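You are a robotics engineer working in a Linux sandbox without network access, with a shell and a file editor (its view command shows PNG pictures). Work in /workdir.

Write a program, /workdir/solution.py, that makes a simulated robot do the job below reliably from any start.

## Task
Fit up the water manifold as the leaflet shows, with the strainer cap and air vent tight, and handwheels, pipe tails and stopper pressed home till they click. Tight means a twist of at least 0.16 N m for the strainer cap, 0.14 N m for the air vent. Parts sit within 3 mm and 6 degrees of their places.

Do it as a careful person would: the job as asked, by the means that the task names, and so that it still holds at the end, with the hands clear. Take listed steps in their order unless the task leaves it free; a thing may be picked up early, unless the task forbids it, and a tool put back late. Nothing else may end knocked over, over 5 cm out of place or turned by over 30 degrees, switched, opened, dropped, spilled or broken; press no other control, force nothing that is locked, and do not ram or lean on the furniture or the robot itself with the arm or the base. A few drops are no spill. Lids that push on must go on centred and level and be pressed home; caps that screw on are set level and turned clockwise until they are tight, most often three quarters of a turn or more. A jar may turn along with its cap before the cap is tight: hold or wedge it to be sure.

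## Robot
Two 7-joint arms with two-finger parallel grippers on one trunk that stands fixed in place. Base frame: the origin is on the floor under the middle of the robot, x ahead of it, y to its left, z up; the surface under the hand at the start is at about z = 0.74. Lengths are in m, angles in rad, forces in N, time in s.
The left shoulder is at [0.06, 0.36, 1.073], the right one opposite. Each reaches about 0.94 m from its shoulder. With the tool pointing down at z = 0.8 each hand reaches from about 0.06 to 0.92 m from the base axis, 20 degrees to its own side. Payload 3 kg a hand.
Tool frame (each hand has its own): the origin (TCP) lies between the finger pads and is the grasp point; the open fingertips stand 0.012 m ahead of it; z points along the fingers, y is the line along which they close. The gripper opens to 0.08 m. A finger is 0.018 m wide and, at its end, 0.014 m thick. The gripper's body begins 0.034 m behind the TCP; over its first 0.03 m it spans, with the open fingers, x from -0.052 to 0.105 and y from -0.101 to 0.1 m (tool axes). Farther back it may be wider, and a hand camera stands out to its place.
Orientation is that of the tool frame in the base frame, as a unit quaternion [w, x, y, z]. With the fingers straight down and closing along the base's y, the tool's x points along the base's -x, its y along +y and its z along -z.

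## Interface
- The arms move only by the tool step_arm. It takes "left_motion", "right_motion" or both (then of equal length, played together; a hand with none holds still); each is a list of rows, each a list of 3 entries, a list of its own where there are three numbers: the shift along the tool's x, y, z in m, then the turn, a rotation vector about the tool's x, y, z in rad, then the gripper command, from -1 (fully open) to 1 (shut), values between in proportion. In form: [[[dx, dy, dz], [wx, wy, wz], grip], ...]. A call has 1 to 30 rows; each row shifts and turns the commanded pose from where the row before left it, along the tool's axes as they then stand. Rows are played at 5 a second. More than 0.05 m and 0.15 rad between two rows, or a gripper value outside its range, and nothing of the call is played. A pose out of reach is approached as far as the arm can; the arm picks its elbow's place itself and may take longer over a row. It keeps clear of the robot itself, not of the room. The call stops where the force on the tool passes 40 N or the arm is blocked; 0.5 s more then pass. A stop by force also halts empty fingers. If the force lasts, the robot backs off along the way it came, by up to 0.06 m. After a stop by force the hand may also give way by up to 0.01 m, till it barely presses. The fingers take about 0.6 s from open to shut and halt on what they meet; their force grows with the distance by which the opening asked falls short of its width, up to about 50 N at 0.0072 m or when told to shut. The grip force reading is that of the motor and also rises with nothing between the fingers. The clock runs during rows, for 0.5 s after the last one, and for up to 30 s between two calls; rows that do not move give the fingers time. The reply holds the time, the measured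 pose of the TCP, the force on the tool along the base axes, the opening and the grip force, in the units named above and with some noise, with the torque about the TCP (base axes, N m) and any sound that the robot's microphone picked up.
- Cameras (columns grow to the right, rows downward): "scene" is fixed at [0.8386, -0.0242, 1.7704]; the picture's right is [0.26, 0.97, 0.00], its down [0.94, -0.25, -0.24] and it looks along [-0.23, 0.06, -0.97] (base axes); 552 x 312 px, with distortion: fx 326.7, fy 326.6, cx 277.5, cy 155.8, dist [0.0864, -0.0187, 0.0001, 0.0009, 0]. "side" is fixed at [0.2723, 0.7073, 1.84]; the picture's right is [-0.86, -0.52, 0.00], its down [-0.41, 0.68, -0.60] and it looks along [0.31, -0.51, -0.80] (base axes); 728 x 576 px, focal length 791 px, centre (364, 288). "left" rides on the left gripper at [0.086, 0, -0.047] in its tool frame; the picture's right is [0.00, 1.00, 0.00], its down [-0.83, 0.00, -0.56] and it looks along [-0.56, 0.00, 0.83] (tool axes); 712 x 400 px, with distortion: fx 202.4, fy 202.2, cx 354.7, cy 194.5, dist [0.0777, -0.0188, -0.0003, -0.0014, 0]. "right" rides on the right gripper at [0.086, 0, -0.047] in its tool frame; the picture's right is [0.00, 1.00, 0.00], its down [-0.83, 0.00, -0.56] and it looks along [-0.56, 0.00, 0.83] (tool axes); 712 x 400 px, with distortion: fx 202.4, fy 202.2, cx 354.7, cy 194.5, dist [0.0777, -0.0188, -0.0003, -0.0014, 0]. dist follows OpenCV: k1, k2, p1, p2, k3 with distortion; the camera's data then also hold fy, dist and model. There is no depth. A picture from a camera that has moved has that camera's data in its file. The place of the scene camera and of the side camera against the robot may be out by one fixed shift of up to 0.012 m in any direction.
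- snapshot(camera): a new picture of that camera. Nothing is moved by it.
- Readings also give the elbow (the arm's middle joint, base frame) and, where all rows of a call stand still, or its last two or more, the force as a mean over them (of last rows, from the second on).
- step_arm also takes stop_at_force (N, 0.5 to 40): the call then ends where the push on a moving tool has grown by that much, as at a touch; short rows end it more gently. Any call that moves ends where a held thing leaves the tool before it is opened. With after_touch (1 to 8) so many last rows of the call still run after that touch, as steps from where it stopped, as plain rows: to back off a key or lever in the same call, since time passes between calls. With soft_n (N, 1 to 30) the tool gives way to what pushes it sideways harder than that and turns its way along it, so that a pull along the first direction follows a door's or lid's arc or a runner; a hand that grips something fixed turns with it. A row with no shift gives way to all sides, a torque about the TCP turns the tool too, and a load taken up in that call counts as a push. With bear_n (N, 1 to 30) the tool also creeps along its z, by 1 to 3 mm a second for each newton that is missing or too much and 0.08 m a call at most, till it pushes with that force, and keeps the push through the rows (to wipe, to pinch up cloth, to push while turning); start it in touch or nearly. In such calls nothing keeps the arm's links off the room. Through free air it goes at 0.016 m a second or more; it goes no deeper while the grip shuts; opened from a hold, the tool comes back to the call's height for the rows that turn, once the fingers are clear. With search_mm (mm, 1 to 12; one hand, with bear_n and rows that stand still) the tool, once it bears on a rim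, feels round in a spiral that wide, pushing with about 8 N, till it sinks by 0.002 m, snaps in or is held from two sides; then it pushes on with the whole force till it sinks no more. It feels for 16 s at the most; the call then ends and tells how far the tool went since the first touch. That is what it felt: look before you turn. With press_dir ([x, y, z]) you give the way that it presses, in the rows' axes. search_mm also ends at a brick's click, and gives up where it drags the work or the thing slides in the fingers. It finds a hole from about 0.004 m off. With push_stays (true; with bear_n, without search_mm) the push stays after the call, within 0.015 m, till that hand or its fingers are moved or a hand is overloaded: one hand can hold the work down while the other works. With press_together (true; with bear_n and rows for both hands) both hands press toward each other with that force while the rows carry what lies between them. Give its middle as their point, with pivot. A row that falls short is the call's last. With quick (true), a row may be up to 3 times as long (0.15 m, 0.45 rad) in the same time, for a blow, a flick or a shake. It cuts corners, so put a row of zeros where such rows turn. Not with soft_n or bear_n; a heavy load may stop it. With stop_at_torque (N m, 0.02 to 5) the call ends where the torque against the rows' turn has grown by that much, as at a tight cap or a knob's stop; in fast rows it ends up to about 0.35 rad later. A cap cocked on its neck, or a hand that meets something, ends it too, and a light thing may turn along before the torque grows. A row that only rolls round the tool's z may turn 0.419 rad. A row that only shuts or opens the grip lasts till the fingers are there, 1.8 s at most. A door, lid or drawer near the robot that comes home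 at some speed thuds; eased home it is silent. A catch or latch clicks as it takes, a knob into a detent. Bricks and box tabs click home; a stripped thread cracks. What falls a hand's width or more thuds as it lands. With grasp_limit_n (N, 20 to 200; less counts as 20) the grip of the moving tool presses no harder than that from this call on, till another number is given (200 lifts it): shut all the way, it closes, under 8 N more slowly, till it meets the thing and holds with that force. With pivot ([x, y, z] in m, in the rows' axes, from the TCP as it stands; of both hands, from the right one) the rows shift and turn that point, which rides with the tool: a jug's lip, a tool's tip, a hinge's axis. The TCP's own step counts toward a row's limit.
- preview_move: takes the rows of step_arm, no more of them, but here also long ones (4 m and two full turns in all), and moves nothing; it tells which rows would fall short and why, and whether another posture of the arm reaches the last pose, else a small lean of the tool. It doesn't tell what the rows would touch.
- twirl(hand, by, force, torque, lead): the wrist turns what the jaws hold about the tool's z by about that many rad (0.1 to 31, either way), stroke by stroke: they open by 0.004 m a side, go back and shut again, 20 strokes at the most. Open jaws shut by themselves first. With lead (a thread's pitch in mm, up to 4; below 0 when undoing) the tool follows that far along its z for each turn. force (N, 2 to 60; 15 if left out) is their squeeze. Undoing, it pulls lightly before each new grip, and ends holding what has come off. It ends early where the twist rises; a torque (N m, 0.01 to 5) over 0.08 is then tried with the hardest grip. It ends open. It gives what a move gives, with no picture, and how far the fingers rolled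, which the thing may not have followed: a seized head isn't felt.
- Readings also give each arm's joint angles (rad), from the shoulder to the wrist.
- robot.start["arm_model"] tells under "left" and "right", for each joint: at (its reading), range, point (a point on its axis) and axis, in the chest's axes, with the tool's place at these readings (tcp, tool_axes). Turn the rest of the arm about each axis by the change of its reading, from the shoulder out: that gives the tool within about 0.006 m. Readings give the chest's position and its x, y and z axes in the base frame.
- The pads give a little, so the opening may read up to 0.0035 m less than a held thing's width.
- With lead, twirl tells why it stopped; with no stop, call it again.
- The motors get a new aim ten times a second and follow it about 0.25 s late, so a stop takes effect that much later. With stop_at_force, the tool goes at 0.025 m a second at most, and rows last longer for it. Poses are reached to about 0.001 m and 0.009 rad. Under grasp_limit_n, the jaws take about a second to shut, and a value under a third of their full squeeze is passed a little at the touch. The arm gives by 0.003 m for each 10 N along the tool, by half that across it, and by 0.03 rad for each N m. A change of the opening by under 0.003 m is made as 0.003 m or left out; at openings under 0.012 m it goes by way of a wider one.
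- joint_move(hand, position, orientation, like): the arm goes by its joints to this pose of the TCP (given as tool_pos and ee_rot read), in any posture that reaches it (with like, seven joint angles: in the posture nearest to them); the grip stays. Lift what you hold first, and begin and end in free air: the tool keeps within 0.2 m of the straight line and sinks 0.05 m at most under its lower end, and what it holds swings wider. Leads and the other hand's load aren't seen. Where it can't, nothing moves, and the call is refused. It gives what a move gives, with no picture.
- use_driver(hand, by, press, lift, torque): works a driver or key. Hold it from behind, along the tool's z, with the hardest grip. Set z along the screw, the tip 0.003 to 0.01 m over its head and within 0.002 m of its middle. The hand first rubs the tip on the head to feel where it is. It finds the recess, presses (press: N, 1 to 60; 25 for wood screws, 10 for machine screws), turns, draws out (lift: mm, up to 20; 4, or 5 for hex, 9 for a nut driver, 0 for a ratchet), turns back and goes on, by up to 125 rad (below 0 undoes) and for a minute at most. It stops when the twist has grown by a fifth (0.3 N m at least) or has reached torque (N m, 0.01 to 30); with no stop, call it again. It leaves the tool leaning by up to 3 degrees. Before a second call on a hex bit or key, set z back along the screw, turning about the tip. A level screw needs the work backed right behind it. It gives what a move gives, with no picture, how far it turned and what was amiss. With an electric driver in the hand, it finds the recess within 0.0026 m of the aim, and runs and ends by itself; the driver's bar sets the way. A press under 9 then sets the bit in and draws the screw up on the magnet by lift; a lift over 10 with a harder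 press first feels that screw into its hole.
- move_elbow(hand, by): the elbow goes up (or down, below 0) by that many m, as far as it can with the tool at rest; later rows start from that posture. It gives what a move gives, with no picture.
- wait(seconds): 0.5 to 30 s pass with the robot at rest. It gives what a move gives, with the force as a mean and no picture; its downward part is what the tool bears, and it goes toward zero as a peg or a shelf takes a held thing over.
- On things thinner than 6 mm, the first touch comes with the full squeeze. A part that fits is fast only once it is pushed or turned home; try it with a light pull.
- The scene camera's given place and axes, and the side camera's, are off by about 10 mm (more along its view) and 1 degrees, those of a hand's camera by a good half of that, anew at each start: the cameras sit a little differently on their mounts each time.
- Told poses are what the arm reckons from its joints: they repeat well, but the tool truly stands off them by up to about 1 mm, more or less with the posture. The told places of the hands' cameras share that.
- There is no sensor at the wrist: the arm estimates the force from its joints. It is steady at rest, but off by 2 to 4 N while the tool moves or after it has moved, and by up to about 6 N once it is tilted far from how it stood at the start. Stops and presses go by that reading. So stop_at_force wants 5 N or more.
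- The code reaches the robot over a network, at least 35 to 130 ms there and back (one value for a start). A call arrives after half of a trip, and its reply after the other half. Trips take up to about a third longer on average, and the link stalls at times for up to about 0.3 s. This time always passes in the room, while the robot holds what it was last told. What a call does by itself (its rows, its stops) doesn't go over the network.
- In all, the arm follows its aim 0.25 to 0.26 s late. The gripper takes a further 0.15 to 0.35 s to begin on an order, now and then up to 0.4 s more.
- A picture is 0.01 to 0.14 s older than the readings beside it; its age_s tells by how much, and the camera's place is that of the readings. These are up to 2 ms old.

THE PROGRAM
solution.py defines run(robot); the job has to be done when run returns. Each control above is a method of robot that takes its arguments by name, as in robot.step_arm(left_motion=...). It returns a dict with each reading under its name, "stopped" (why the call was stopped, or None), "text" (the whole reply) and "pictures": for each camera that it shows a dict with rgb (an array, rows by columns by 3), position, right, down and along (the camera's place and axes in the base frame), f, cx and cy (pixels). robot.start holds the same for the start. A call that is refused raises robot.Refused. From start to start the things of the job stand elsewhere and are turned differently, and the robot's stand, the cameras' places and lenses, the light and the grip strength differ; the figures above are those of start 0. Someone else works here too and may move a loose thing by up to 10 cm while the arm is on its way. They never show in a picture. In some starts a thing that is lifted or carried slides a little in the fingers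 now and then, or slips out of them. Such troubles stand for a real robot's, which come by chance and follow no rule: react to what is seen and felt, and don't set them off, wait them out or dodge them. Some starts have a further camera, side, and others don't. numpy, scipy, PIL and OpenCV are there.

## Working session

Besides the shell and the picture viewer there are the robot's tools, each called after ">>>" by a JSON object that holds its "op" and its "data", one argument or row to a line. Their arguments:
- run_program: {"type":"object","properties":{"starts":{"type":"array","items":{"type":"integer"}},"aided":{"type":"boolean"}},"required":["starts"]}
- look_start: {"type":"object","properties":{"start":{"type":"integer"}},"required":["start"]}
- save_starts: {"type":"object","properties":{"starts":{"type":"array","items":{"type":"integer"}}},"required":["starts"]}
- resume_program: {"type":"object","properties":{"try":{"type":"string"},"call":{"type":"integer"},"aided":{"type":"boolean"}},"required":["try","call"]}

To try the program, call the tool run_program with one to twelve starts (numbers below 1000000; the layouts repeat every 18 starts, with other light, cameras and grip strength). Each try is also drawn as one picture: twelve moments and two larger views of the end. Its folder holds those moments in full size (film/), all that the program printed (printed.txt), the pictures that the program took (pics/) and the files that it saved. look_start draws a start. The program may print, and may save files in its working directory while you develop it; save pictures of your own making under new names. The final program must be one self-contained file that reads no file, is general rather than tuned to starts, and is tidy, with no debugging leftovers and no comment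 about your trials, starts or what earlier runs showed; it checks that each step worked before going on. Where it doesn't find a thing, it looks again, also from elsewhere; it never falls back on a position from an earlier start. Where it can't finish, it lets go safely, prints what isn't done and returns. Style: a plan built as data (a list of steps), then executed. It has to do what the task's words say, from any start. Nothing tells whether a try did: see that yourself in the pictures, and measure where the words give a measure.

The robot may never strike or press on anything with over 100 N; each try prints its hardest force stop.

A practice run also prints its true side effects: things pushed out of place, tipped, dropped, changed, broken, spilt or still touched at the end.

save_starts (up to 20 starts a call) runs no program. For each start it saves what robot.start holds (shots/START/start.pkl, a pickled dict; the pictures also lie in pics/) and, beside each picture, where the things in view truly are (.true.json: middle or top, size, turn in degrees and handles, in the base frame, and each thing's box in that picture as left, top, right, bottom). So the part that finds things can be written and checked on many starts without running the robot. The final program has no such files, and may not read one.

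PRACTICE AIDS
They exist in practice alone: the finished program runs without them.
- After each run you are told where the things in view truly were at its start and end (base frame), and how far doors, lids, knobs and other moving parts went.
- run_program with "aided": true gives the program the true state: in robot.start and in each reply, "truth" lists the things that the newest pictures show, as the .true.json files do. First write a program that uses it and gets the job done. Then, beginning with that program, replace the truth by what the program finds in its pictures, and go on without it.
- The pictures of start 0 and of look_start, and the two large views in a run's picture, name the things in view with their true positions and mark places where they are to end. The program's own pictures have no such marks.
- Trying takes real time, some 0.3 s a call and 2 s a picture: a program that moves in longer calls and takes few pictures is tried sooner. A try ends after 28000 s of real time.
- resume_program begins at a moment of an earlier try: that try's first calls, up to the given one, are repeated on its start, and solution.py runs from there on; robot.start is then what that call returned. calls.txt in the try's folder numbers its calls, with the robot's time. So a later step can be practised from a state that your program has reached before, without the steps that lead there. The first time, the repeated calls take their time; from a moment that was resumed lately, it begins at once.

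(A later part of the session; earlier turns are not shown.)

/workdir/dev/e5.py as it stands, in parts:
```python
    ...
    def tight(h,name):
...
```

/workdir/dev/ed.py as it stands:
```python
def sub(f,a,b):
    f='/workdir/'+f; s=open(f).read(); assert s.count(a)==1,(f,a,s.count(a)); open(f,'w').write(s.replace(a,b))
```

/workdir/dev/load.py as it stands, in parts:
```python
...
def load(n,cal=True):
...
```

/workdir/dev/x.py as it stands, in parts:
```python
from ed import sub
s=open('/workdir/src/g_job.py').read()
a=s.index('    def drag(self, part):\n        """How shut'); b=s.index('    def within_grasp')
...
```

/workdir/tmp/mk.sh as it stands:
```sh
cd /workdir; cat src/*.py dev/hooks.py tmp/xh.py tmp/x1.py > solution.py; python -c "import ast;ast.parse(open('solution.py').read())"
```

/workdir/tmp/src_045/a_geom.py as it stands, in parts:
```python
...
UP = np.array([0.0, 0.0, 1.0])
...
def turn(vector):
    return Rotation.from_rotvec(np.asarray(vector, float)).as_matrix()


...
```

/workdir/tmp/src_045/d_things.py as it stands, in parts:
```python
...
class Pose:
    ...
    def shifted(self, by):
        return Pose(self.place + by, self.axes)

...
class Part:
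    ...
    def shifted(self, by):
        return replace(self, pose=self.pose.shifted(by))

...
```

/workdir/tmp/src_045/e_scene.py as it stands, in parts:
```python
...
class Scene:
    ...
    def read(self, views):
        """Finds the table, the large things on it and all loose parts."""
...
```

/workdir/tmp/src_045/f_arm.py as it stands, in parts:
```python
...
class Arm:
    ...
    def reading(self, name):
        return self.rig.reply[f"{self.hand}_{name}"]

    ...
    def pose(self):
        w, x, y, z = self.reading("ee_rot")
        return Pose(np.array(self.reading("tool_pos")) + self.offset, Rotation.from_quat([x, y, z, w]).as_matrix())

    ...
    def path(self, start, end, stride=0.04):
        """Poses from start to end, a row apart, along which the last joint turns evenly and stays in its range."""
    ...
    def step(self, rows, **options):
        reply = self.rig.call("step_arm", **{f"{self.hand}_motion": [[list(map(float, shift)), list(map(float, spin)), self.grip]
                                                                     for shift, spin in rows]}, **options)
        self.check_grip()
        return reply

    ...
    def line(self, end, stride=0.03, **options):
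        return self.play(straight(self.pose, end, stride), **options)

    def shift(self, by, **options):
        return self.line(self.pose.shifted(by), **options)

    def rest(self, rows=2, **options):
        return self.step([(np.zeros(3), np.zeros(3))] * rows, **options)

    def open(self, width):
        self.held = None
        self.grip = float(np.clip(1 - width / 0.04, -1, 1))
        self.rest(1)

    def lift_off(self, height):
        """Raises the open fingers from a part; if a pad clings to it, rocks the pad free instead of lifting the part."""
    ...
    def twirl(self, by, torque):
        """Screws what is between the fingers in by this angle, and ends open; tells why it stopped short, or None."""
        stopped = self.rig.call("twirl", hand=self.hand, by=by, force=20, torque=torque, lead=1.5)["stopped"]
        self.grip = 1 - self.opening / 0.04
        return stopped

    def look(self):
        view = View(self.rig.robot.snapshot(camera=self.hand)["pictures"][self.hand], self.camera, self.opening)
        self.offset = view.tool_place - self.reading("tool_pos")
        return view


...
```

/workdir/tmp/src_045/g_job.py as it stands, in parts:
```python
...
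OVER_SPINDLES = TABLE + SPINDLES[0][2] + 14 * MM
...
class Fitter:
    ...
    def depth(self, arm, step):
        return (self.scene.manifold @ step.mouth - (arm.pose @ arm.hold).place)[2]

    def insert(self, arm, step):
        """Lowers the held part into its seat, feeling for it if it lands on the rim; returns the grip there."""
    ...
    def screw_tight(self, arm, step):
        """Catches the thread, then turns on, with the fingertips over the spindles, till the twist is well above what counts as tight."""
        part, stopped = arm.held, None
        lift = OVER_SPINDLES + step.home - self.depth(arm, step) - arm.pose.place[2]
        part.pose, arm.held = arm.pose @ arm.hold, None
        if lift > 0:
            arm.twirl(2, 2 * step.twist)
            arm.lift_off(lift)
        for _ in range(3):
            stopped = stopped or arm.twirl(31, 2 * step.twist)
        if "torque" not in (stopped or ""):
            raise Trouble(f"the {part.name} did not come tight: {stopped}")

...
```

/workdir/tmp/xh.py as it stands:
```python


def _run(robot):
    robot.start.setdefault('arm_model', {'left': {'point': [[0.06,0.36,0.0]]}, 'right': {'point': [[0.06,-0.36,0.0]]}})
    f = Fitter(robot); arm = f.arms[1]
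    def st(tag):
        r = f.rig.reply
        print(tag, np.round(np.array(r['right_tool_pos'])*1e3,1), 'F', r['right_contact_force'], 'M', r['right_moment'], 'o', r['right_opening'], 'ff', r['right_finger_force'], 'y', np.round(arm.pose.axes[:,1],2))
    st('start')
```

```bash
cd /workdir; cat runs/050_start269/log.txt | cut -c1-300; python - <<'EOF'
import pickle
d=pickle.load(open('/workdir/runs/047_start269/w001.pkl','rb'))
print(d['reading'])
EOF
```

```text
start [784.6 -33.  820.3] F [-9.6, -6.2, -0.4] M [-0.22, 0.14, 0.04] o 0.0543 ff 0.0 y [0.92 0.39 0.03]
slide 0 [784.8 -30.7 820.3] F [2.3, -10.4, -0.9] M [-0.17, 0.22, 0.01] o 0.0552 ff 0.2 y [0.92 0.39 0.04]
slide 1 [784.8 -30.8 820.3] F [-0.9, 0.5, -1.7] M [-0.29, 0.21, 0.09] o 0.0555 ff 0.0 y [0.92 0.39 0.04]
slide 2 [785.8 -33.6 820.3] F [-8.1, 7.9, -1.7] M [-0.51, 0.2, 0.14] o 0.0549 ff 0.1 y [0.92 0.4  0.04]
slide 3 [785.8 -33.5 820.3] F [-3.5, -3.8, -1.1] M [-0.38, 0.26, 0.05] o 0.0549 ff 0.0 y [0.92 0.39 0.04]
[5|383]   . step_arm right {'stop_at_force': 10} [785.5 -33.6 820.5] F [0.3, -1.8, -2.7] o 0.0552 ['stopped in row 4 (right hand) FORCE']
lift [785.5 -33.6 820.5] F [0.3, -1.8, -2.7] M [-0.3, 0.42, 0.05] o 0.0552 ff 0.1 y [0.92 0.39 0.03]
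(array([ 0.7846, -0.033 ,  0.8203]), array([[-0.39481271,  0.91820072,  0.03209933],
       [ 0.91876071,  0.39462071,  0.01237974],
       [-0.00129997,  0.03437928, -0.99940801]]))
```

```bash
cd /workdir; cat > tmp/x1.py <<'EOF'
    Z = np.zeros(3)
    def free():
        s = arm.shift(0.008 * UP, stride=0.0025, stop_at_force=10); st('  lift ' + str(bool(s)))
        return not s
    for tag, rows, opt in (
        ('y-rock bearing', [(Z, (0, w * 0.07, 0)) for w in (1, 1, 0, -1, -1, -1, -1, 0, 1, 1, 0)], dict(bear_n=20)),
        ('x-rock', [(Z, (w * 0.06, 0, 0)) for w in (1, 1, 0, -1, -1, -1, -1, 0, 1, 1, 0)], {}),
        ('x-rock bearing', [(Z, (w * 0.06, 0, 0)) for w in (1, 1, 0, -1, -1, -1, -1, 0, 1, 1, 0)], dict(bear_n=20)),
    ):
        arm.step(rows, **opt); st(tag)
        if free(): break
EOF
bash tmp/mk.sh
```

```text
(no output)
```

>>> {"op": "resume_program", "data": {
  "try": "046_start269",
  "call": 153
}}

```text
start 269: the program ran to its end; ended at 386 s after 6 calls; force stops 0; side effects: manifold strainer cap is still touched; picture: runs/051_start269/film.png
truly, at the start (base frame, m): water manifold middle [0.693, 0.017, 0.776], turned 172.0 degrees; strainer middle [0.82, 0.415, 0.776], turned -90.0 degrees; strainer cap middle [0.82, 0.345, 0.763], turned -90.0 degrees; air vent middle [0.559, 0.277, 0.754], turned -129.0 degrees; handwheel middle [0.943, 0.292, 0.753], turned 149.0 degrees; pipe tail middle [0.714, -0.384, 0.798], turned -90.0 degrees; handwheel middle [0.824, 0.285, 0.761], turned -58.0 degrees; pipe tail middle [0.634, -0.254, 0.798], turned -90.0 degrees; handwheel middle [0.879, 0.506, 0.753], turned -165.0 degrees; pipe tail middle [0.714, -0.254, 0.798], turned -90.0 degrees; handwheel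 middle [0.692, 0.316, 0.761], turned 102.0 degrees; blanking stopper middle [0.773, -0.294, 0.759], turned 57.0 degrees; pipe board middle [0.714, -0.314, 0.752], turned -90.0 degrees; orange work t-shirt middle [0.712, -0.569, 0.784], its own corners (two of the hem, then the upper outer ends) [[0.72, -0.662, 0.743], [0.694, -0.558, 0.742], [0.841, -0.649, 0.752], [0.653, -0.637, 0.741]], the middle of its top edge [0.744, -0.458, 0.745], 12% lying open
truly, at the end (base frame, m): water manifold middle [0.691, 0.026, 0.776], turned 170.0 degrees; strainer cap middle [0.802, -0.03, 0.816], turned 150.0 degrees; air vent middle [0.559, 0.277, 0.754], turned -129.0 degrees; handwheel middle [0.943, 0.292, 0.753], turned 149.0 degrees; pipe tail middle [0.714, -0.384, 0.798], turned -90.0 degrees; handwheel middle [0.824, 0.285, 0.761], turned -58.0 degrees; pipe tail middle [0.634, -0.254, 0.798], turned -90.0 degrees; handwheel middle [0.879, 0.506, 0.753], turned -165.0 degrees; pipe tail middle [0.714, -0.254, 0.798], turned -90.0 degrees; handwheel middle [0.692, 0.316, 0.761], turned 102.0 degrees; blanking stopper middle [0.773, -0.294, 0.759], turned 57.0 degrees; leaflet middle [0.988, -0.001, 0.873], turned -89.0 degrees; pipe board middle [0.714, -0.314, 0.752], turned -90.0 degrees; valve parts board middle [0.755, 0.35, 0.744], turned -90.0 degrees
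start [784.6 -33.  820.3] F [-9.6, -6.2, -0.4] M [-0.22, 0.14, 0.04] o 0.0543 ff 0.0 y [0.92 0.39 0.03]
y-rock bearing [790.8 -31.4 819.3] F [-3.8, -6.7, 20.9] M [-0.22, -0.44, 0.06] o 0.0549 ff 0.1 y [0.92 0.39 0.07]
  lift True [791.1 -31.4 819.8] F [4.7, 1.0, -2.4] M [-0.24, 0.25, 0.02] o 0.0534 ff 1.9 y [0.92 0.39 0.05]
x-rock [790.5 -34.6 819.2] F [6.5, -1.0, -0.6] M [-0.27, 0.4, 0.02] o 0.0549 ff 1.8 y [0.92 0.38 0.08]
  lift True [789.9 -35.2 819.6] F [2.5, -0.3, 0.4] M [-0.09, 0.26, 0.0] o 0.0546 ff 0.9 y [0.92 0.38 0.06]
x-rock bearing [792.8 -33.5 821.2] F [-16.5, -10.3, 19.3] M [0.36, -0.79, 0.1] o 0.0522 ff 0.1 y [ 0.92  0.38 -0.  ]
  lift True [794.2 -32.7 821.3] F [-7.5, -4.4, 3.3] M [0.01, -0.2, 0.06] o 0.0534 ff 0.1 y [0.92 0.38 0.  ]
```

```bash
cd /workdir; cat > tmp/x1.py <<'EOF'
    Z = np.zeros(3); LIM = 200
    rng = np.random.default_rng(1)
    import sys, io
    home = arm.pose
    rec = []
    for k in range(70):
        arm.line(arm.pose.shifted(-0.012 * UP), stride=0.003, stop_at_force=6)
        o = arm.opening
        arm.open(0.05)
        fy = np.array(arm.reading('contact_force')) @ arm.pose.axes[:, 1]
        rec.append(f"{o*1e3:.1f}/{fy:.0f}")
        if abs(fy) > 5:
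            rec.append('CLING'); st('cling'); break
        z = arm.pose.place[2]
        arm.line(Pose(np.array([*home.place[:2], z]), home.axes @ turn(UP * 0.02 * (k % 20))))
        arm.grip = 1.0
        arm.rest(1, grasp_limit_n=LIM)
        arm.line(Pose(home.place + [*rng.uniform(-0.0005, 0.0005, 2), 0], arm.pose.axes))
    print(' '.join(rec[:20])); print(' '.join(rec[20:40])); print(' '.join(rec[40:60])); print(' '.join(rec[60:]))
EOF
bash tmp/mk.sh
```

```text
(no output)
```

>>> {"op": "resume_program", "data": {
  "try": "046_start269",
  "call": 151
}}

```text
start 269: the program ran to its end; ended at 827 s after 350 calls; force stops 0; side effects: none; picture: runs/052_start269/film.png
truly, at the start (base frame, m): water manifold middle [0.693, 0.017, 0.776], turned 172.0 degrees; strainer middle [0.82, 0.415, 0.776], turned -90.0 degrees; strainer cap middle [0.82, 0.345, 0.763], turned -90.0 degrees; air vent middle [0.559, 0.277, 0.754], turned -129.0 degrees; handwheel middle [0.943, 0.292, 0.753], turned 149.0 degrees; pipe tail middle [0.714, -0.384, 0.798], turned -90.0 degrees; handwheel middle [0.824, 0.285, 0.761], turned -58.0 degrees; pipe tail middle [0.634, -0.254, 0.798], turned -90.0 degrees; handwheel middle [0.879, 0.506, 0.753], turned -165.0 degrees; pipe tail middle [0.714, -0.254, 0.798], turned -90.0 degrees; handwheel middle [0.692, 0.316, 0.761], turned 102.0 degrees; blanking stopper middle [0.773, -0.294, 0.759], turned 57.0 degrees; pipe board middle [0.714, -0.314, 0.752], turned -90.0 degrees; orange work t-shirt middle [0.712, -0.569, 0.784], its own corners (two of the hem, then the upper outer ends) [[0.72, -0.662, 0.743], [0.694, -0.558, 0.742], [0.841, -0.649, 0.752], [0.653, -0.637, 0.741]], the middle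 of its top edge [0.744, -0.458, 0.745], 12% lying open
truly, at the end (base frame, m): water manifold middle [0.657, -0.003, 0.776], turned 170.0 degrees; strainer middle [0.768, -0.059, 0.792], turned -160.0 degrees; strainer cap middle [0.769, -0.059, 0.816], turned -94.0 degrees; air vent middle [0.559, 0.277, 0.754], turned -129.0 degrees; handwheel middle [0.943, 0.292, 0.753], turned 149.0 degrees; pipe tail middle [0.714, -0.384, 0.798], turned -90.0 degrees; handwheel middle [0.824, 0.285, 0.761], turned -58.0 degrees; pipe tail middle [0.634, -0.254, 0.798], turned -90.0 degrees; handwheel middle [0.879, 0.506, 0.753], turned -165.0 degrees; pipe tail middle [0.714, -0.254, 0.798], turned -90.0 degrees; handwheel middle [0.692, 0.316, 0.761], turned 102.0 degrees; blanking stopper middle [0.773, -0.294, 0.759], turned 57.0 degrees; leaflet middle [0.988, -0.001, 0.873], turned -89.0 degrees; pipe board middle [0.714, -0.314, 0.752], turned -90.0 degrees; valve parts board middle [0.755, 0.35, 0.744], turned -90.0 degrees
start [787.4 -32.3 826.2] F [0.5, 0.1, -2.0] M [-0.08, 0.08, 0.15] o 0.0366 ff 43.9 y [-0.75  0.66 -0.  ]
36.9/-1 36.0/-1 36.3/-1 36.3/-1 36.3/-1 36.3/-1 36.0/-1 36.0/-0 36.0/-0 36.3/-1 36.0/-1 36.3/-2 36.0/-0 36.3/-1 36.0/-1 36.3/-0 36.0/-1 36.3/-0 36.3/-0 36.3/-1
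36.3/-0 0.0/-1 0.0/-1 0.0/-0 0.0/-0 0.0/-1 0.0/-1 0.0/-1 0.0/-1 0.0/-1 0.0/-0 0.0/-1 0.0/-1 0.0/-1 0.0/-1 0.0/-1 0.0/-1 0.0/-1 0.0/1 0.0/-1
0.0/-1 0.0/-1 0.0/-1 0.0/-1 0.0/-1 0.0/-0 0.0/-0 0.0/-0 0.0/-1 0.0/-1 0.0/-1 0.0/-1 0.0/-1 0.0/-1 0.0/-0 0.0/-0 0.0/-0 0.0/-2 0.0/-0 0.0/-1
0.0/-2 0.0/-1 0.0/-0 0.0/-1 0.0/0 0.0/-1 0.0/-1 0.0/-2 0.0/-1 0.0/-1
```

```bash
cd /workdir; grep "step_arm" runs/052_start269/log.txt | sed -n '1,4p;34,48p' | cut -c1-200
```

```text
[1|366]   . step_arm right {'stop_at_force': 6} [788.  -32.9 816.2] F [2.2, -0.3, 0.5] o 0.0369 ['stopped in row 6 (right hand) FORCE']
[4|370]   . step_arm right {'grasp_limit_n': 200} [787.5 -33.1 817.5] F [-0.3, -3.7, 1.0] o 0.036 []
[6|372]   . step_arm right {'stop_at_force': 6} [787.5 -33.1 817.5] F [-0.4, -3.9, 1.5] o 0.036 ['stopped in row 1 (right hand) FORCE']
[9|376]   . step_arm right {'grasp_limit_n': 200} [787.  -33.1 817.5] F [0.7, -0.4, 0.4] o 0.0363 []
[84|473]   . step_arm right {'grasp_limit_n': 200} [787.7 -33.1 818.9] F [0.5, -4.7, 0.3] o 0.0363 []
[86|476]   . step_arm right {'stop_at_force': 6} [787.7 -32.1 818.5] F [0.5, -0.1, 0.1] o 0.0363 ['stopped in row 5 (right hand) FORCE']
[89|480]   . step_arm right {'grasp_limit_n': 200} [787.8 -32.2 818.5] F [1.0, 0.1, 0.1] o 0.0363 []
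[91|483]   . step_arm right {'stop_at_force': 6} [787.5 -33.  818.6] F [1.5, 0.1, 0.1] o 0.0363 ['stopped in row 6 (right hand) FORCE']
[94|487]   . step_arm right {'grasp_limit_n': 200} [788.3 -32.7 818.5] F [4.3, -0.3, -0.5] o 0.0363 []
[96|489]   . step_arm right {'stop_at_force': 6} [786.9 -34.5 818.7] F [0.7, -3.0, 1.1] o 0.0363 ['stopped in row 4 (right hand) FORCE']
[99|493]   . step_arm right {'grasp_limit_n': 200} [788.1 -33.8 818.6] F [7.5, -0.2, -0.4] o 0.0363 []
[101|496]   . step_arm right {'stop_at_force': 6} [787.6 -34.6 818.6] F [1.3, -0.3, -0.5] o 0.0363 ['stopped in row 5 (right hand) FORCE']
[104|500]   . step_arm right {'grasp_limit_n': 200} [787.4 -29.9 818.6] F [2.9, 3.5, 0.8] o 0.0357 []
[105|501]   . step_arm right {} [787.6 -33.9 826.3] F [1.4, 0.5, 0.3] o 0.0 ['stopped in row 2 (right hand): the held thing left the tool; the commanded pose is now the measured one']
[106|503]   . step_arm right {'stop_at_force': 6} [787.9 -33.9 814.3] F [1.6, -0.2, 2.0] o 0.0 []
[109|507]   . step_arm right {'grasp_limit_n': 200} [787.4 -32.  814.4] F [1.2, -0.7, 0.0] o 0.0 []
[111|509]   . step_arm right {'stop_at_force': 6} [787.8 -32.9 813.8] F [0.6, -0.7, 0.7] o 0.0 []
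[114|513]   . step_arm right {'grasp_limit_n': 200} [786.9 -32.  814. ] F [1.2, -1.1, 0.7] o 0.0 []
[116|516]   . step_arm right {'stop_at_force': 6} [788.2 -32.3 814.1] F [-0.1, -0.1, 1.0] o 0.0 []
```

```bash
cd /workdir; for s in 247 249; do grep -n -B9 "shut on nothing'" runs/046_start$s/log.txt | cut -c1-210; done; echo; for d in runs/04[56]_start*; do grep -B2 -A0 "twirl" $d/log.txt | grep "depth ->" | awk '{print $4}' | uniq | tr '\n' ' '; echo -n "| "; done
```

```text
22-[66|151]  measure_manifold -> w18  0.85 [610.67 -59.63] yaw 3.99 off [1.26 1.05 0.92]
23-[67|154]    . step_arm left {'stop_at_force': 6} [487.9 -33.7 829.9] F [0.2, 0.8, -3.5] o 0.038 []
24-[68|155]    . step_arm left {'stop_at_force': 6} [488.1 -33.9 824.9] F [0.7, 0.7, -2.9] o 0.038 []
25-[69|156]    . step_arm left {'stop_at_force': 6} [487.4 -33.8 820.3] F [1.4, -0.5, -7.2] o 0.0376 ['stopped in row 3 (left hand) FORCE']
26-[69|156]  depth -> 2.8 lateral [-0.45  0.47] [488.7 -32.7 821.2] yaw -2 tilt 0.4
27-[69|156]  depth -> 2.8 lateral [-0.45  0.47] [488.7 -32.7 821.2] yaw -2 tilt 0.4
28-[69|156]  depth -> 2.8 lateral [-0.45  0.47] [488.7 -32.7 821.2] yaw -2 tilt 0.4
29-[70|164]    . twirl left {'by': 2, 'force': 20, 'torque': 0.32, 'lead': 1.5} [487.3 -32.1 825.7] F [-1.2, 1.9, -1.6] o 0.0578 ['fingers rolled: 2.007', 'strokes: 2']
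30-[71|166]    . step_arm left {'stop_at_force': 10} [486.8 -32.2 835.5] F [-1.6, 1.9, -3.1] o 0.0578 []
31:[73|188]    . twirl left {'by': 31, 'force': 20, 'torque': 0.32, 'lead': 1.5} [485.8 -32.3 839.7] F [-1.3, 0.7, -1.2] o 0.0 ['fingers rolled: 1.868', 'strokes: 2', 'stopped: the grip shut on nothing']
56-[128|406]     . step_arm right {'stop_at_force': 9} [601.3  96.2 778.9] F [0.5, -0.3, -0.1] o 0.0439 []
57-[132|412]  check_hold -> w26 ok hold [-0.44 -0.   38.9 ] z[ 0.  0. -1.] 
58-[132|412]  measure_manifold -> w26  0.66 [623.04 -35.92] yaw 160.89 off [ 0.65  0.78 -0.44]
59-[133|415]    . step_arm right {'stop_at_force': 6} [492.8 -29.1 849.3] F [-1.5, -1.2, 2.7] o 0.0274 []
60-[134|417]    . step_arm right {'stop_at_force': 6} [493.2 -28.2 843.9] F [-1.9, -3.3, 0.9] o 0.0274 []
61-[135|418]    . step_arm right {'stop_at_force': 6} [492.4 -29.2 839. ] F [-4.8, 0.5, 1.3] o 0.0274 ['stopped in row 4 (right hand) FORCE']
62-[135|418]  depth -> 3.3 lateral [-0.32 -0.29] [493.  -28.4 838.6] yaw 80 tilt 0.6
63-[135|418]  depth -> 3.3 lateral [-0.32 -0.29] [493.  -28.4 838.6] yaw 80 tilt 0.6
64-[135|418]  depth -> 3.3 lateral [-0.32 -0.29] [493.  -28.4 838.6] yaw 80 tilt 0.6
65:[136|442]    . twirl right {'by': 31, 'force': 20, 'torque': 0.28, 'lead': 1.5} [493.3 -32.5 839.6] F [-2.2, -2.1, 1.9] o 0.0 ['fingers rolled: 3.142', 'strokes: 2', 'stopped: the grip shut on nothing']

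3.2 4.4 | 3.2 4.7 | 3.4 4.5 | 3.1 4.6 | 3.6 4.0 | 2.9 4.8 | 2.0 5.1 | 3.6 4.4 | 3.1 4.8 | 3.3 3.8 | 3.0 4.8 | 4.1 4.3 | 3.9 4.2 | 2.8 3.1 4.2 | 3.3 4.5 | 3.9 3.3 4.3 | 3.9 4.2 | 3.4 4.6 | 3.1 4.6 | 2.9 4.4 | 3.5 4.9 | 2.9 4.6 | 3.1 4.9 | 3.4 4.1 | 
```

```bash
cd /workdir; sed -i "s/arm = f.arms\[1\]/arm = f.arms[HAND_K]; h = arm.hand/; s/r\['right_/r[h + '_/g" tmp/xh.py; cat > tmp/x1.py <<'EOF'
    arm.look()
    arm.rest(2); st('rest')
    arm.look()
HAND_K = 0
EOF
bash tmp/mk.sh; sed -n 66,74p runs/046_start247/calls.txt
```

```text
66 151.0 s snapshot
67 154.0 s step_arm
68 155.1 s step_arm
69 156.3 s step_arm
70 163.8 s twirl
71 165.6 s step_arm
72 166.5 s step_arm
73 188.5 s twirl
74 189.6 s step_arm
```

>>> {"op": "resume_program", "data": {
  "try": "046_start247",
  "call": 70
}}

```text
start 247: the program ran to its end; ended at 165 s after 3 calls; force stops 0; side effects: none; picture: runs/053_start247/film.png
truly, at the start (base frame, m): water manifold middle [0.609, -0.061, 0.776], turned 4.0 degrees; strainer middle [0.707, 0.309, 0.776], turned -86.0 degrees; strainer cap middle [0.712, 0.239, 0.763], turned -86.0 degrees; air vent middle [0.806, 0.304, 0.754], turned 91.0 degrees; handwheel middle [0.575, 0.238, 0.761], turned -24.0 degrees; pipe tail middle [0.616, -0.446, 0.798], turned -100.0 degrees; handwheel middle [0.654, 0.239, 0.761], turned 132.0 degrees; pipe tail middle [0.559, -0.304, 0.798], turned -100.0 degrees; handwheel middle [0.648, 0.074, 0.753], turned -40.0 degrees; pipe tail middle [0.638, -0.318, 0.798], turned -100.0 degrees; handwheel middle [0.628, 0.304, 0.761], turned 32.0 degrees; blanking stopper middle [0.613, -0.349, 0.759], turned -38.0 degrees; valve parts board middle [0.647, 0.24, 0.744], turned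 -86.0 degrees; pipe board middle [0.628, -0.377, 0.752], turned -100.0 degrees; leaflet middle [0.892, -0.059, 0.873], turned -89.0 degrees
truly, at the end (base frame, m): water manifold middle [0.608, -0.061, 0.776], turned 4.0 degrees; strainer middle [0.486, -0.035, 0.792], turned -89.0 degrees; strainer cap middle [0.493, -0.027, 0.821], turned 147.0 degrees; air vent middle [0.806, 0.304, 0.754], turned 91.0 degrees; handwheel middle [0.575, 0.238, 0.761], turned -24.0 degrees; pipe tail middle [0.616, -0.446, 0.798], turned -100.0 degrees; handwheel middle [0.654, 0.24, 0.761], turned 132.0 degrees; pipe tail middle [0.559, -0.304, 0.798], turned -100.0 degrees; handwheel middle [0.648, 0.074, 0.753], turned -40.0 degrees; pipe tail middle [0.638, -0.318, 0.798], turned -100.0 degrees; handwheel middle [0.628, 0.304, 0.761], turned 32.0 degrees; blanking stopper middle [0.613, -0.349, 0.759], turned -38.0 degrees; orange work t-shirt middle [0.612, -0.669, 0.784], its own corners (two of the hem, then the upper outer ends) [[0.62, -0.762, 0.743], [0.594, -0.658, 0.742], [0.741, -0.749, 0.752], [0.553, -0.737, 0.741]], the middle of its top edge [0.644, -0.558, 0.745], 12% lying open; pipe board middle [0.628, -0.377, 0.752], turned -100.0 degrees; valve parts board middle [0.647, 0.24, 0.744], turned -86.0 degrees; leaflet middle [0.892, -0.059, 0.873], turned -89.0 degrees
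start [487.4 -32.2 825.7] F [-1.2, 1.9, -1.6] M [-0.09, -0.31, -0.05] o 0.0578 ff 0.1 y [ 0.89 -0.46 -0.  ]
rest [487.4 -32.2 825.7] F [-1.4, 1.8, -1.6] M [-0.09, -0.32, -0.04] o 0.0578 ff 0.0 y [ 0.89 -0.46 -0.  ]
```

```bash
cd /workdir; cat > tmp/x1.py <<'EOF'
    arm.look()
    arm.open(0.054); st('open')
    arm.look()
HAND_K = 0
EOF
bash tmp/mk.sh
```

```text
(no output)
```

>>> {"op": "resume_program", "data": {
  "try": "046_start247",
  "call": 69
}}

```text
start 247: the program ran to its end; ended at 158 s after 3 calls; force stops 0; side effects: none; picture: runs/054_start247/film.png
truly, at the start (base frame, m): water manifold middle [0.609, -0.061, 0.776], turned 4.0 degrees; strainer middle [0.707, 0.309, 0.776], turned -86.0 degrees; strainer cap middle [0.712, 0.239, 0.763], turned -86.0 degrees; air vent middle [0.806, 0.304, 0.754], turned 91.0 degrees; handwheel middle [0.575, 0.238, 0.761], turned -24.0 degrees; pipe tail middle [0.616, -0.446, 0.798], turned -100.0 degrees; handwheel middle [0.654, 0.239, 0.761], turned 132.0 degrees; pipe tail middle [0.559, -0.304, 0.798], turned -100.0 degrees; handwheel middle [0.648, 0.074, 0.753], turned -40.0 degrees; pipe tail middle [0.638, -0.318, 0.798], turned -100.0 degrees; handwheel middle [0.628, 0.304, 0.761], turned 32.0 degrees; blanking stopper middle [0.613, -0.349, 0.759], turned -38.0 degrees; valve parts board middle [0.647, 0.24, 0.744], turned -86.0 degrees; pipe board middle [0.628, -0.377, 0.752], turned -100.0 degrees; leaflet middle [0.892, -0.059, 0.873], turned -89.0 degrees
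truly, at the end (base frame, m): water manifold middle [0.609, -0.061, 0.776], turned 4.0 degrees; strainer middle [0.486, -0.034, 0.792], turned -88.0 degrees; strainer cap middle [0.487, -0.034, 0.816], turned -87.0 degrees; air vent middle [0.806, 0.304, 0.754], turned 91.0 degrees; handwheel middle [0.575, 0.238, 0.761], turned -24.0 degrees; pipe tail middle [0.616, -0.446, 0.798], turned -100.0 degrees; handwheel middle [0.654, 0.24, 0.761], turned 132.0 degrees; pipe tail middle [0.559, -0.304, 0.798], turned -100.0 degrees; handwheel middle [0.648, 0.074, 0.753], turned -40.0 degrees; pipe tail middle [0.638, -0.318, 0.798], turned -100.0 degrees; handwheel middle [0.628, 0.304, 0.761], turned 32.0 degrees; blanking stopper middle [0.613, -0.349, 0.759], turned -38.0 degrees; orange work t-shirt middle [0.612, -0.669, 0.784], its own corners (two of the hem, then the upper outer ends) [[0.62, -0.762, 0.743], [0.594, -0.658, 0.742], [0.741, -0.749, 0.752], [0.553, -0.737, 0.741]], the middle of its top edge [0.644, -0.558, 0.745], 12% lying open; pipe board middle [0.628, -0.377, 0.752], turned -100.0 degrees; valve parts board middle [0.647, 0.24, 0.744], turned -86.0 degrees; leaflet middle [0.892, -0.059, 0.873], turned -89.0 degrees
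start [487.4 -34.  820.2] F [1.4, -0.5, -7.2] M [-0.16, 0.05, -0.04] o 0.0376 ff 40.4 y [0.04 1.   0.01]
open [487.7 -34.  821.8] F [1.0, 0.7, -2.0] M [-0.2, 0.14, -0.09] o 0.054 ff 0.0 y [0.04 1.   0.  ]
```

```bash
cd /workdir; cat > tmp/x1.py <<'EOF'
    arm.grip = 1.0
    arm.rest(4, bear_n=4, press_dir=arm.downward); st('bear')
    arm.rest(2); st('rest')
    arm.twirl(2, 0.32); st('twirl')
    arm.look()
HAND_K = 0
EOF
bash tmp/mk.sh
```

```text
(no output)
```

>>> {"op": "resume_program", "data": {
  "try": "046_start247",
  "call": 69
}}

```text
start 247: the program ran to its end; ended at 166 s after 4 calls; force stops 0; side effects: none; picture: runs/055_start247/film.png
truly, at the start (base frame, m): water manifold middle [0.609, -0.061, 0.776], turned 4.0 degrees; strainer middle [0.707, 0.309, 0.776], turned -86.0 degrees; strainer cap middle [0.712, 0.239, 0.763], turned -86.0 degrees; air vent middle [0.806, 0.304, 0.754], turned 91.0 degrees; handwheel middle [0.575, 0.238, 0.761], turned -24.0 degrees; pipe tail middle [0.616, -0.446, 0.798], turned -100.0 degrees; handwheel middle [0.654, 0.239, 0.761], turned 132.0 degrees; pipe tail middle [0.559, -0.304, 0.798], turned -100.0 degrees; handwheel middle [0.648, 0.074, 0.753], turned -40.0 degrees; pipe tail middle [0.638, -0.318, 0.798], turned -100.0 degrees; handwheel middle [0.628, 0.304, 0.761], turned 32.0 degrees; blanking stopper middle [0.613, -0.349, 0.759], turned -38.0 degrees; valve parts board middle [0.647, 0.24, 0.744], turned -86.0 degrees; pipe board middle [0.628, -0.377, 0.752], turned -100.0 degrees; leaflet middle [0.892, -0.059, 0.873], turned -89.0 degrees
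truly, at the end (base frame, m): water manifold middle [0.609, -0.061, 0.776], turned 4.0 degrees; strainer cap middle [0.487, -0.034, 0.816], turned 159.0 degrees; air vent middle [0.806, 0.304, 0.754], turned 91.0 degrees; handwheel middle [0.575, 0.238, 0.761], turned -24.0 degrees; pipe tail middle [0.616, -0.446, 0.798], turned -100.0 degrees; handwheel middle [0.654, 0.24, 0.761], turned 132.0 degrees; pipe tail middle [0.559, -0.304, 0.798], turned -100.0 degrees; handwheel middle [0.648, 0.074, 0.753], turned -40.0 degrees; pipe tail middle [0.638, -0.318, 0.798], turned -100.0 degrees; handwheel middle [0.628, 0.304, 0.761], turned 32.0 degrees; blanking stopper middle [0.613, -0.349, 0.759], turned -38.0 degrees; orange work t-shirt middle [0.612, -0.669, 0.784], its own corners (two of the hem, then the upper outer ends) [[0.62, -0.762, 0.743], [0.594, -0.658, 0.742], [0.741, -0.749, 0.752], [0.553, -0.737, 0.741]], the middle of its top edge [0.644, -0.558, 0.745], 12% lying open; pipe board middle [0.628, -0.377, 0.752], turned -100.0 degrees; valve parts board middle [0.647, 0.24, 0.744], turned -86.0 degrees; leaflet middle [0.892, -0.059, 0.873], turned -89.0 degrees
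start [487.4 -34.  820.2] F [1.4, -0.5, -7.2] M [-0.16, 0.05, -0.04] o 0.0376 ff 40.4 y [0.04 1.   0.01]
bear [487.7 -34.3 820.2] F [-0.5, 2.3, 2.4] M [-0.14, 0.2, -0.04] o 0.0376 ff 39.3 y [0.04 1.   0.01]
rest [487.7 -34.3 820.2] F [-0.4, 2.5, 2.5] M [-0.15, 0.19, -0.03] o 0.0376 ff 39.7 y [0.04 1.   0.01]
twirl [486.6 -34.  816.6] F [0.0, 2.4, -2.0] M [-0.22, -0.15, 0.01] o 0.0578 ff 0.0 y [ 0.89 -0.45  0.  ]
```

```bash
cd /workdir; python - <<'EOF'
import re,glob
for d in sorted(glob.glob('runs/04[56]_start*')):
    L=open(d+'/log.txt').read().split('\n')
    out=[]
    for i,l in enumerate(L):
        if 'twirl' in l and 'depth ->' in L[i-1]:
            j=i-1
            while 'depth ->' in L[j]: j-=1
            k=j-1
            while 'step_arm' not in L[k]: k-=1
            def pf(l):
                m=re.search(r'\} \[([^\]]*)\] F \[([^\]]*)\]',l); return [float(x) for x in m[1].split()],[float(x) for x in m[2].split(',')]
            (p0,f0),(p1,f1),(p2,f2)=pf(L[k]),pf(L[j]),pf(l)
            out.append(f"{'cap' if '0.32' in l else 'vent'} d{L[i-1].split()[3]} {'S' if 'search' in L[j] else ''} fz {f0[2]:5.1f}->{f1[2]:5.1f} dz {p2[2]-p1[2]:5.1f}")
    print(d[-3:], ' | '.join(out))
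EOF
```

```text
234 cap d3.2 S fz   0.0->  1.0 dz  -0.2 | vent d4.4  fz  -1.8-> -0.3 dz  -4.1
235 cap d3.2  fz  -1.2-> -0.3 dz  -0.7 | vent d4.7  fz   1.0-> -1.1 dz  -1.2
236 cap d3.4  fz   0.0-> -3.2 dz  -0.4 | vent d4.5  fz  -1.0-> -0.1 dz  -4.2
237 cap d3.1  fz  -1.1->  0.4 dz  -0.9 | vent d4.6  fz  -0.3->  0.3 dz  -4.8
238 cap d3.6  fz   2.0->  1.2 dz  -0.9 | vent d4.0 S fz  -1.9-> -1.8 dz  -2.4
239 cap d2.9  fz  -0.1-> -0.1 dz  -0.5 | vent d4.8  fz   2.5->  2.9 dz  -3.7
240 cap d2.0  fz  -0.4->  0.2 dz  -0.8 | vent d5.1  fz  -0.4->  0.8 dz  -2.6
241 cap d3.6  fz  -1.8-> -2.8 dz  -0.4 | vent d4.4  fz  -2.8-> -0.7 dz  -4.5
242 cap d3.1  fz  -0.8-> -1.6 dz  -0.4 | vent d4.8  fz  -0.3->  0.9 dz  -3.8
243 cap d3.3  fz  -1.6-> -3.0 dz  -0.9 | vent d3.8  fz  -2.2-> -1.0 dz  -4.7
244 cap d3.0  fz  -0.3-> -2.2 dz  -0.4 | vent d4.8  fz  -0.5->  0.1 dz  -5.4
245 cap d4.1  fz  -2.7->  0.0 dz  -0.4 | vent d4.3  fz   0.5->  2.3 dz  -6.1
246 cap d3.9  fz  -0.8->  2.3 dz  -0.1 | vent d4.2  fz   0.2->  2.7 dz  -2.4
247 cap d2.8  fz  -2.9-> -7.2 dz   5.4 | cap d3.1  fz  -3.7-> -2.9 dz  -0.7 | vent d4.2  fz  -0.5->  1.8 dz  -4.1
248 cap d3.3  fz  -0.4->  1.3 dz  -0.5 | vent d4.5  fz  -2.7-> -0.8 dz  -5.1
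249 cap d3.9  fz  -0.6-> -0.2 dz   0.0 | vent d3.3  fz   0.9->  1.3 dz   0.6 | vent d4.3  fz   0.1->  0.5 dz  -3.6
250 cap d3.9  fz  -0.7->  1.5 dz  -0.5 | vent d4.2 S fz  -1.0->  3.8 dz  -6.6
251 cap d3.4  fz  -0.7->  3.0 dz  -1.6 | vent d4.6  fz   0.2->  1.3 dz  -4.8
264 cap d3.1  fz   0.0-> -2.1 dz  -0.4 | vent d4.6  fz  -1.2->  0.7 dz  -2.8
265 cap d2.9  fz  -1.3->  1.3 dz  -0.4 | vent d4.4  fz   0.0->  1.4 dz  -3.7
266 cap d3.5  fz   0.0-> -0.8 dz  -0.2 | vent d4.9  fz   1.8->  3.1 dz  -5.4
267 cap d2.9  fz  -3.1-> -2.7 dz  -0.7 | vent d4.6  fz  -1.6-> -1.1 dz  -4.8
268 cap d3.1  fz  -1.2-> -0.6 dz  -0.9 | vent d4.9  fz  -1.3-> -1.3 dz  -0.9
269 cap d3.4  fz  -2.0-> -3.1 dz  -0.8 | vent d4.1  fz  -0.9-> -0.2 dz  -4.3
```

```bash
cd /workdir; cat > tmp/x1.py <<'EOF'
    arm.grip = 1.0
    arm.look()
    arm.twirl(3.2, 0.28); st('twirl')
    arm.look()
HAND_K = 1
EOF
bash tmp/mk.sh; sed -n 133,137p runs/046_start249/calls.txt
```

```text
133 415.4 s step_arm
134 416.6 s step_arm
135 418.0 s step_arm
136 441.7 s twirl
137 442.9 s step_arm
```

>>> {"op": "resume_program", "data": {
  "try": "046_start249",
  "call": 135
}}

```text
start 249: the program ran to its end; ended at 442 s after 3 calls; force stops 0; side effects: none; picture: runs/056_start249/film.png
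truly, at the start (base frame, m): water manifold middle [0.621, -0.037, 0.776], turned 161.0 degrees; strainer middle [0.642, 0.311, 0.776], turned 164.0 degrees; strainer cap middle [0.77, 0.245, 0.763], turned -90.0 degrees; air vent middle [0.729, 0.357, 0.762], turned -1.0 degrees; handwheel middle [0.782, 0.184, 0.761], turned -152.0 degrees; pipe tail middle [0.688, -0.458, 0.798], turned -82.0 degrees; handwheel middle [0.635, 0.255, 0.761], turned -177.0 degrees; pipe tail middle [0.591, -0.341, 0.798], turned -82.0 degrees; handwheel middle [0.693, 0.134, 0.761], turned 180.0 degrees; pipe tail middle [0.67, -0.329, 0.798], turned -82.0 degrees; handwheel middle [0.693, 0.259, 0.761], turned 75.0 degrees; blanking stopper middle [0.616, -0.426, 0.758], turned 3.0 degrees; valve parts board middle [0.705, 0.25, 0.744], turned -90.0 degrees; pipe board middle [0.679, -0.389, 0.752], turned -82.0 degrees
truly, at the end (base frame, m): water manifold middle [0.622, -0.037, 0.776], turned 161.0 degrees; strainer middle [0.723, -0.11, 0.792], turned -117.0 degrees; strainer cap middle [0.723, -0.11, 0.812], turned -92.0 degrees; air vent middle [0.54, -0.175, 0.754], turned 68.0 degrees; handwheel middle [0.782, 0.184, 0.761], turned -152.0 degrees; pipe tail middle [0.688, -0.458, 0.798], turned -82.0 degrees; handwheel middle [0.635, 0.255, 0.761], turned -177.0 degrees; pipe tail middle [0.591, -0.341, 0.798], turned -82.0 degrees; handwheel middle [0.693, 0.134, 0.761], turned 180.0 degrees; pipe tail middle [0.67, -0.329, 0.798], turned -82.0 degrees; handwheel middle [0.693, 0.259, 0.761], turned 75.0 degrees; blanking stopper middle [0.616, -0.426, 0.758], turned 3.0 degrees; valve parts board middle [0.705, 0.25, 0.744], turned -90.0 degrees; pipe board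 middle [0.679, -0.389, 0.752], turned -82.0 degrees
start [492.4 -29.2 838.8] F [-4.8, 0.5, 1.3] M [-0.06, -0.07, 0.0] o 0.0274 ff 43.6 y [-0.99  0.17 -0.  ]
twirl [493.1 -29.7 840. ] F [-2.7, -2.2, 0.6] M [0.12, -0.26, -0.02] o 0.0 ff 17.3 y [-0.99  0.16 -0.01]
```

```bash
cd /workdir; cat > tmp/x1.py <<'EOF'
    arm.grip = 1.0
    arm.rest(4, bear_n=3, press_dir=arm.downward); st('bear')
    arm.twirl(3.2, 0.28); st('twirl')
    arm.look()
HAND_K = 1
EOF
bash tmp/mk.sh; python - <<'EOF'
import cv2,pickle
d=pickle.load(open('/workdir/runs/056_start249/w000.pkl','rb'))
im=cv2.imdecode(d['pic']['jpg'],1)[:,:,::-1]
cv2.imwrite('/workdir/tmp/a.png',cv2.resize(im[160:400,240:480],None,fx=3,fy=3,interpolation=cv2.INTER_CUBIC))
EOF
```

```text
(no output)
```

>>> {"op": "resume_program", "data": {
  "try": "046_start249",
  "call": 135
}}

```text
start 249: the program ran to its end; ended at 438 s after 3 calls; force stops 0; side effects: none; picture: runs/057_start249/film.png
truly, at the start (base frame, m): water manifold middle [0.621, -0.037, 0.776], turned 161.0 degrees; strainer middle [0.642, 0.311, 0.776], turned 164.0 degrees; strainer cap middle [0.77, 0.245, 0.763], turned -90.0 degrees; air vent middle [0.729, 0.357, 0.762], turned -1.0 degrees; handwheel middle [0.782, 0.184, 0.761], turned -152.0 degrees; pipe tail middle [0.688, -0.458, 0.798], turned -82.0 degrees; handwheel middle [0.635, 0.255, 0.761], turned -177.0 degrees; pipe tail middle [0.591, -0.341, 0.798], turned -82.0 degrees; handwheel middle [0.693, 0.134, 0.761], turned 180.0 degrees; pipe tail middle [0.67, -0.329, 0.798], turned -82.0 degrees; handwheel middle [0.693, 0.259, 0.761], turned 75.0 degrees; blanking stopper middle [0.616, -0.426, 0.758], turned 3.0 degrees; valve parts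 board middle [0.705, 0.25, 0.744], turned -90.0 degrees; pipe board middle [0.679, -0.389, 0.752], turned -82.0 degrees
truly, at the end (base frame, m): water manifold middle [0.622, -0.037, 0.776], turned 161.0 degrees; strainer cap middle [0.723, -0.11, 0.812], turned -92.0 degrees; air vent middle [0.492, -0.029, 0.826], turned -114.0 degrees; handwheel middle [0.782, 0.184, 0.761], turned -152.0 degrees; pipe tail middle [0.688, -0.458, 0.798], turned -82.0 degrees; handwheel middle [0.635, 0.255, 0.761], turned -177.0 degrees; pipe tail middle [0.591, -0.341, 0.798], turned -82.0 degrees; handwheel middle [0.693, 0.134, 0.761], turned 180.0 degrees; pipe tail middle [0.67, -0.329, 0.798], turned -82.0 degrees; handwheel middle [0.693, 0.259, 0.761], turned 75.0 degrees; blanking stopper middle [0.616, -0.426, 0.758], turned 3.0 degrees; valve parts board middle [0.705, 0.25, 0.744], turned -90.0 degrees; pipe board middle [0.679, -0.389, 0.752], turned -82.0 degrees
start [492.4 -29.2 838.8] F [-4.8, 0.5, 1.3] M [-0.06, -0.07, 0.0] o 0.0274 ff 43.6 y [-0.99  0.17 -0.  ]
bear [492.4 -29.3 839.8] F [-2.2, 0.4, 1.0] M [-0.01, 0.04, 0.13] o 0.0274 ff 43.7 y [-0.99  0.17 -0.  ]
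twirl [492.3 -28.8 837. ] F [-0.8, -1.6, 0.8] M [0.06, -0.11, 0.07] o 0.0426 ff 0.0 y [-0.98  0.21 -0.01]
```

View /workdir/tmp/a.png

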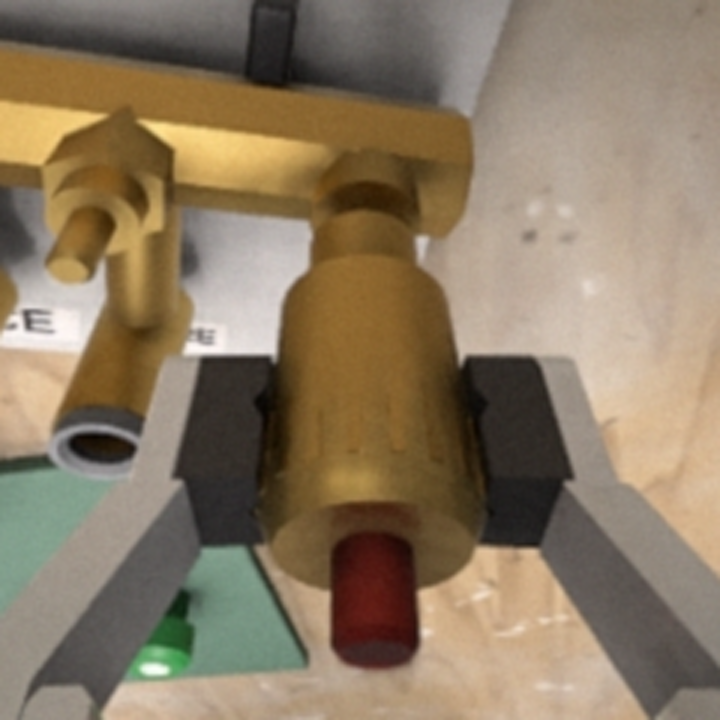

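```bash
cd /workdir; cat > tmp/x1.py <<'EOF'
    arm.grip = 1.0
    arm.rest(4, bear_n=6, press_dir=arm.downward); st('bear')
    arm.twirl(3.2, 0.28); st('twirl')
    arm.look()
HAND_K = 1
EOF
bash tmp/mk.sh
```

```text
(no output)
```

>>> {"op": "resume_program", "data": {
  "try": "046_start249",
  "call": 135
}}

```text
start 249: the program ran to its end; ended at 438 s after 3 calls; force stops 0; side effects: none; picture: runs/058_start249/film.png
truly, at the start (base frame, m): water manifold middle [0.621, -0.037, 0.776], turned 161.0 degrees; strainer middle [0.642, 0.311, 0.776], turned 164.0 degrees; strainer cap middle [0.77, 0.245, 0.763], turned -90.0 degrees; air vent middle [0.729, 0.357, 0.762], turned -1.0 degrees; handwheel middle [0.782, 0.184, 0.761], turned -152.0 degrees; pipe tail middle [0.688, -0.458, 0.798], turned -82.0 degrees; handwheel middle [0.635, 0.255, 0.761], turned -177.0 degrees; pipe tail middle [0.591, -0.341, 0.798], turned -82.0 degrees; handwheel middle [0.693, 0.134, 0.761], turned 180.0 degrees; pipe tail middle [0.67, -0.329, 0.798], turned -82.0 degrees; handwheel middle [0.693, 0.259, 0.761], turned 75.0 degrees; blanking stopper middle [0.616, -0.426, 0.758], turned 3.0 degrees; valve parts board middle [0.705, 0.25, 0.744], turned -90.0 degrees; pipe board middle [0.679, -0.389, 0.752], turned -82.0 degrees
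truly, at the end (base frame, m): water manifold middle [0.622, -0.037, 0.776], turned 161.0 degrees; strainer cap middle [0.723, -0.11, 0.812], turned -92.0 degrees; air vent middle [0.492, -0.029, 0.826], turned -114.0 degrees; handwheel middle [0.782, 0.184, 0.761], turned -152.0 degrees; pipe tail middle [0.688, -0.458, 0.798], turned -82.0 degrees; handwheel middle [0.635, 0.255, 0.761], turned -177.0 degrees; pipe tail middle [0.591, -0.341, 0.798], turned -82.0 degrees; handwheel middle [0.693, 0.134, 0.761], turned 180.0 degrees; pipe tail middle [0.67, -0.329, 0.798], turned -82.0 degrees; handwheel middle [0.693, 0.259, 0.761], turned 75.0 degrees; blanking stopper middle [0.616, -0.426, 0.758], turned 3.0 degrees; valve parts board middle [0.705, 0.25, 0.744], turned -90.0 degrees; pipe board middle [0.679, -0.389, 0.752], turned -82.0 degrees
start [492.4 -29.2 838.8] F [-4.8, 0.5, 1.3] M [-0.06, -0.07, 0.0] o 0.0274 ff 43.6 y [-0.99  0.17 -0.  ]
bear [492.4 -29.1 838.1] F [-5.1, -0.6, 4.2] M [-0.03, -0.08, 0.31] o 0.0274 ff 43.6 y [-0.99  0.17 -0.  ]
twirl [492.4 -28.2 836.8] F [-2.1, -1.1, 1.1] M [-0.04, -0.15, 0.08] o 0.0426 ff 0.0 y [-0.98  0.21 -0.01]
```

```bash
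cd /workdir; python - <<'EOF'
import sys; sys.path.insert(0,'dev')
from ed import sub
sub('src/g_job.py','''        """Catches the thread, then turns on, with the fingertips over the spindles, till the twist is well above what counts as tight."""
        part, stopped = arm.held, None
        lift = OVER_SPINDLES + step.home - self.depth(arm, step) - arm.pose.place[2]
        part.pose, arm.held = arm.pose @ arm.hold, None
        if lift > 0:
            arm.twirl(2, 2 * step.twist)
            arm.lift_off(lift)
''','''        """Catches the thread under a light push, then turns on, with the fingertips over the spindles, till it is well past tight."""
        part, stopped = arm.held, None
        arm.rest(4, bear_n=6, press_dir=arm.downward)
        clear = OVER_SPINDLES + step.home - self.depth(arm, step)
        part.pose, arm.held = arm.pose @ arm.hold, None
        if arm.pose.place[2] < clear:
            arm.twirl(2, 2 * step.twist)
            arm.lift_off(clear - arm.pose.place[2])
''')
EOF
diff -r src tmp/src_045; bash build.sh
```

```text
diff -r src/g_job.py tmp/src_045/g_job.py
638c638
<         """Catches the thread under a light push, then turns on, with the fingertips over the spindles, till it is well past tight."""
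---
>         """Catches the thread, then turns on, with the fingertips over the spindles, till the twist is well above what counts as tight."""
640,641c640
<         arm.rest(4, bear_n=6, press_dir=arm.downward)
<         clear = OVER_SPINDLES + step.home - self.depth(arm, step)
---
>         lift = OVER_SPINDLES + step.home - self.depth(arm, step) - arm.pose.place[2]
643c642
<         if arm.pose.place[2] < clear:
---
>         if lift > 0:
645c644
<             arm.lift_off(clear - arm.pose.place[2])
---
>             arm.lift_off(lift)
2073 solution.py
```

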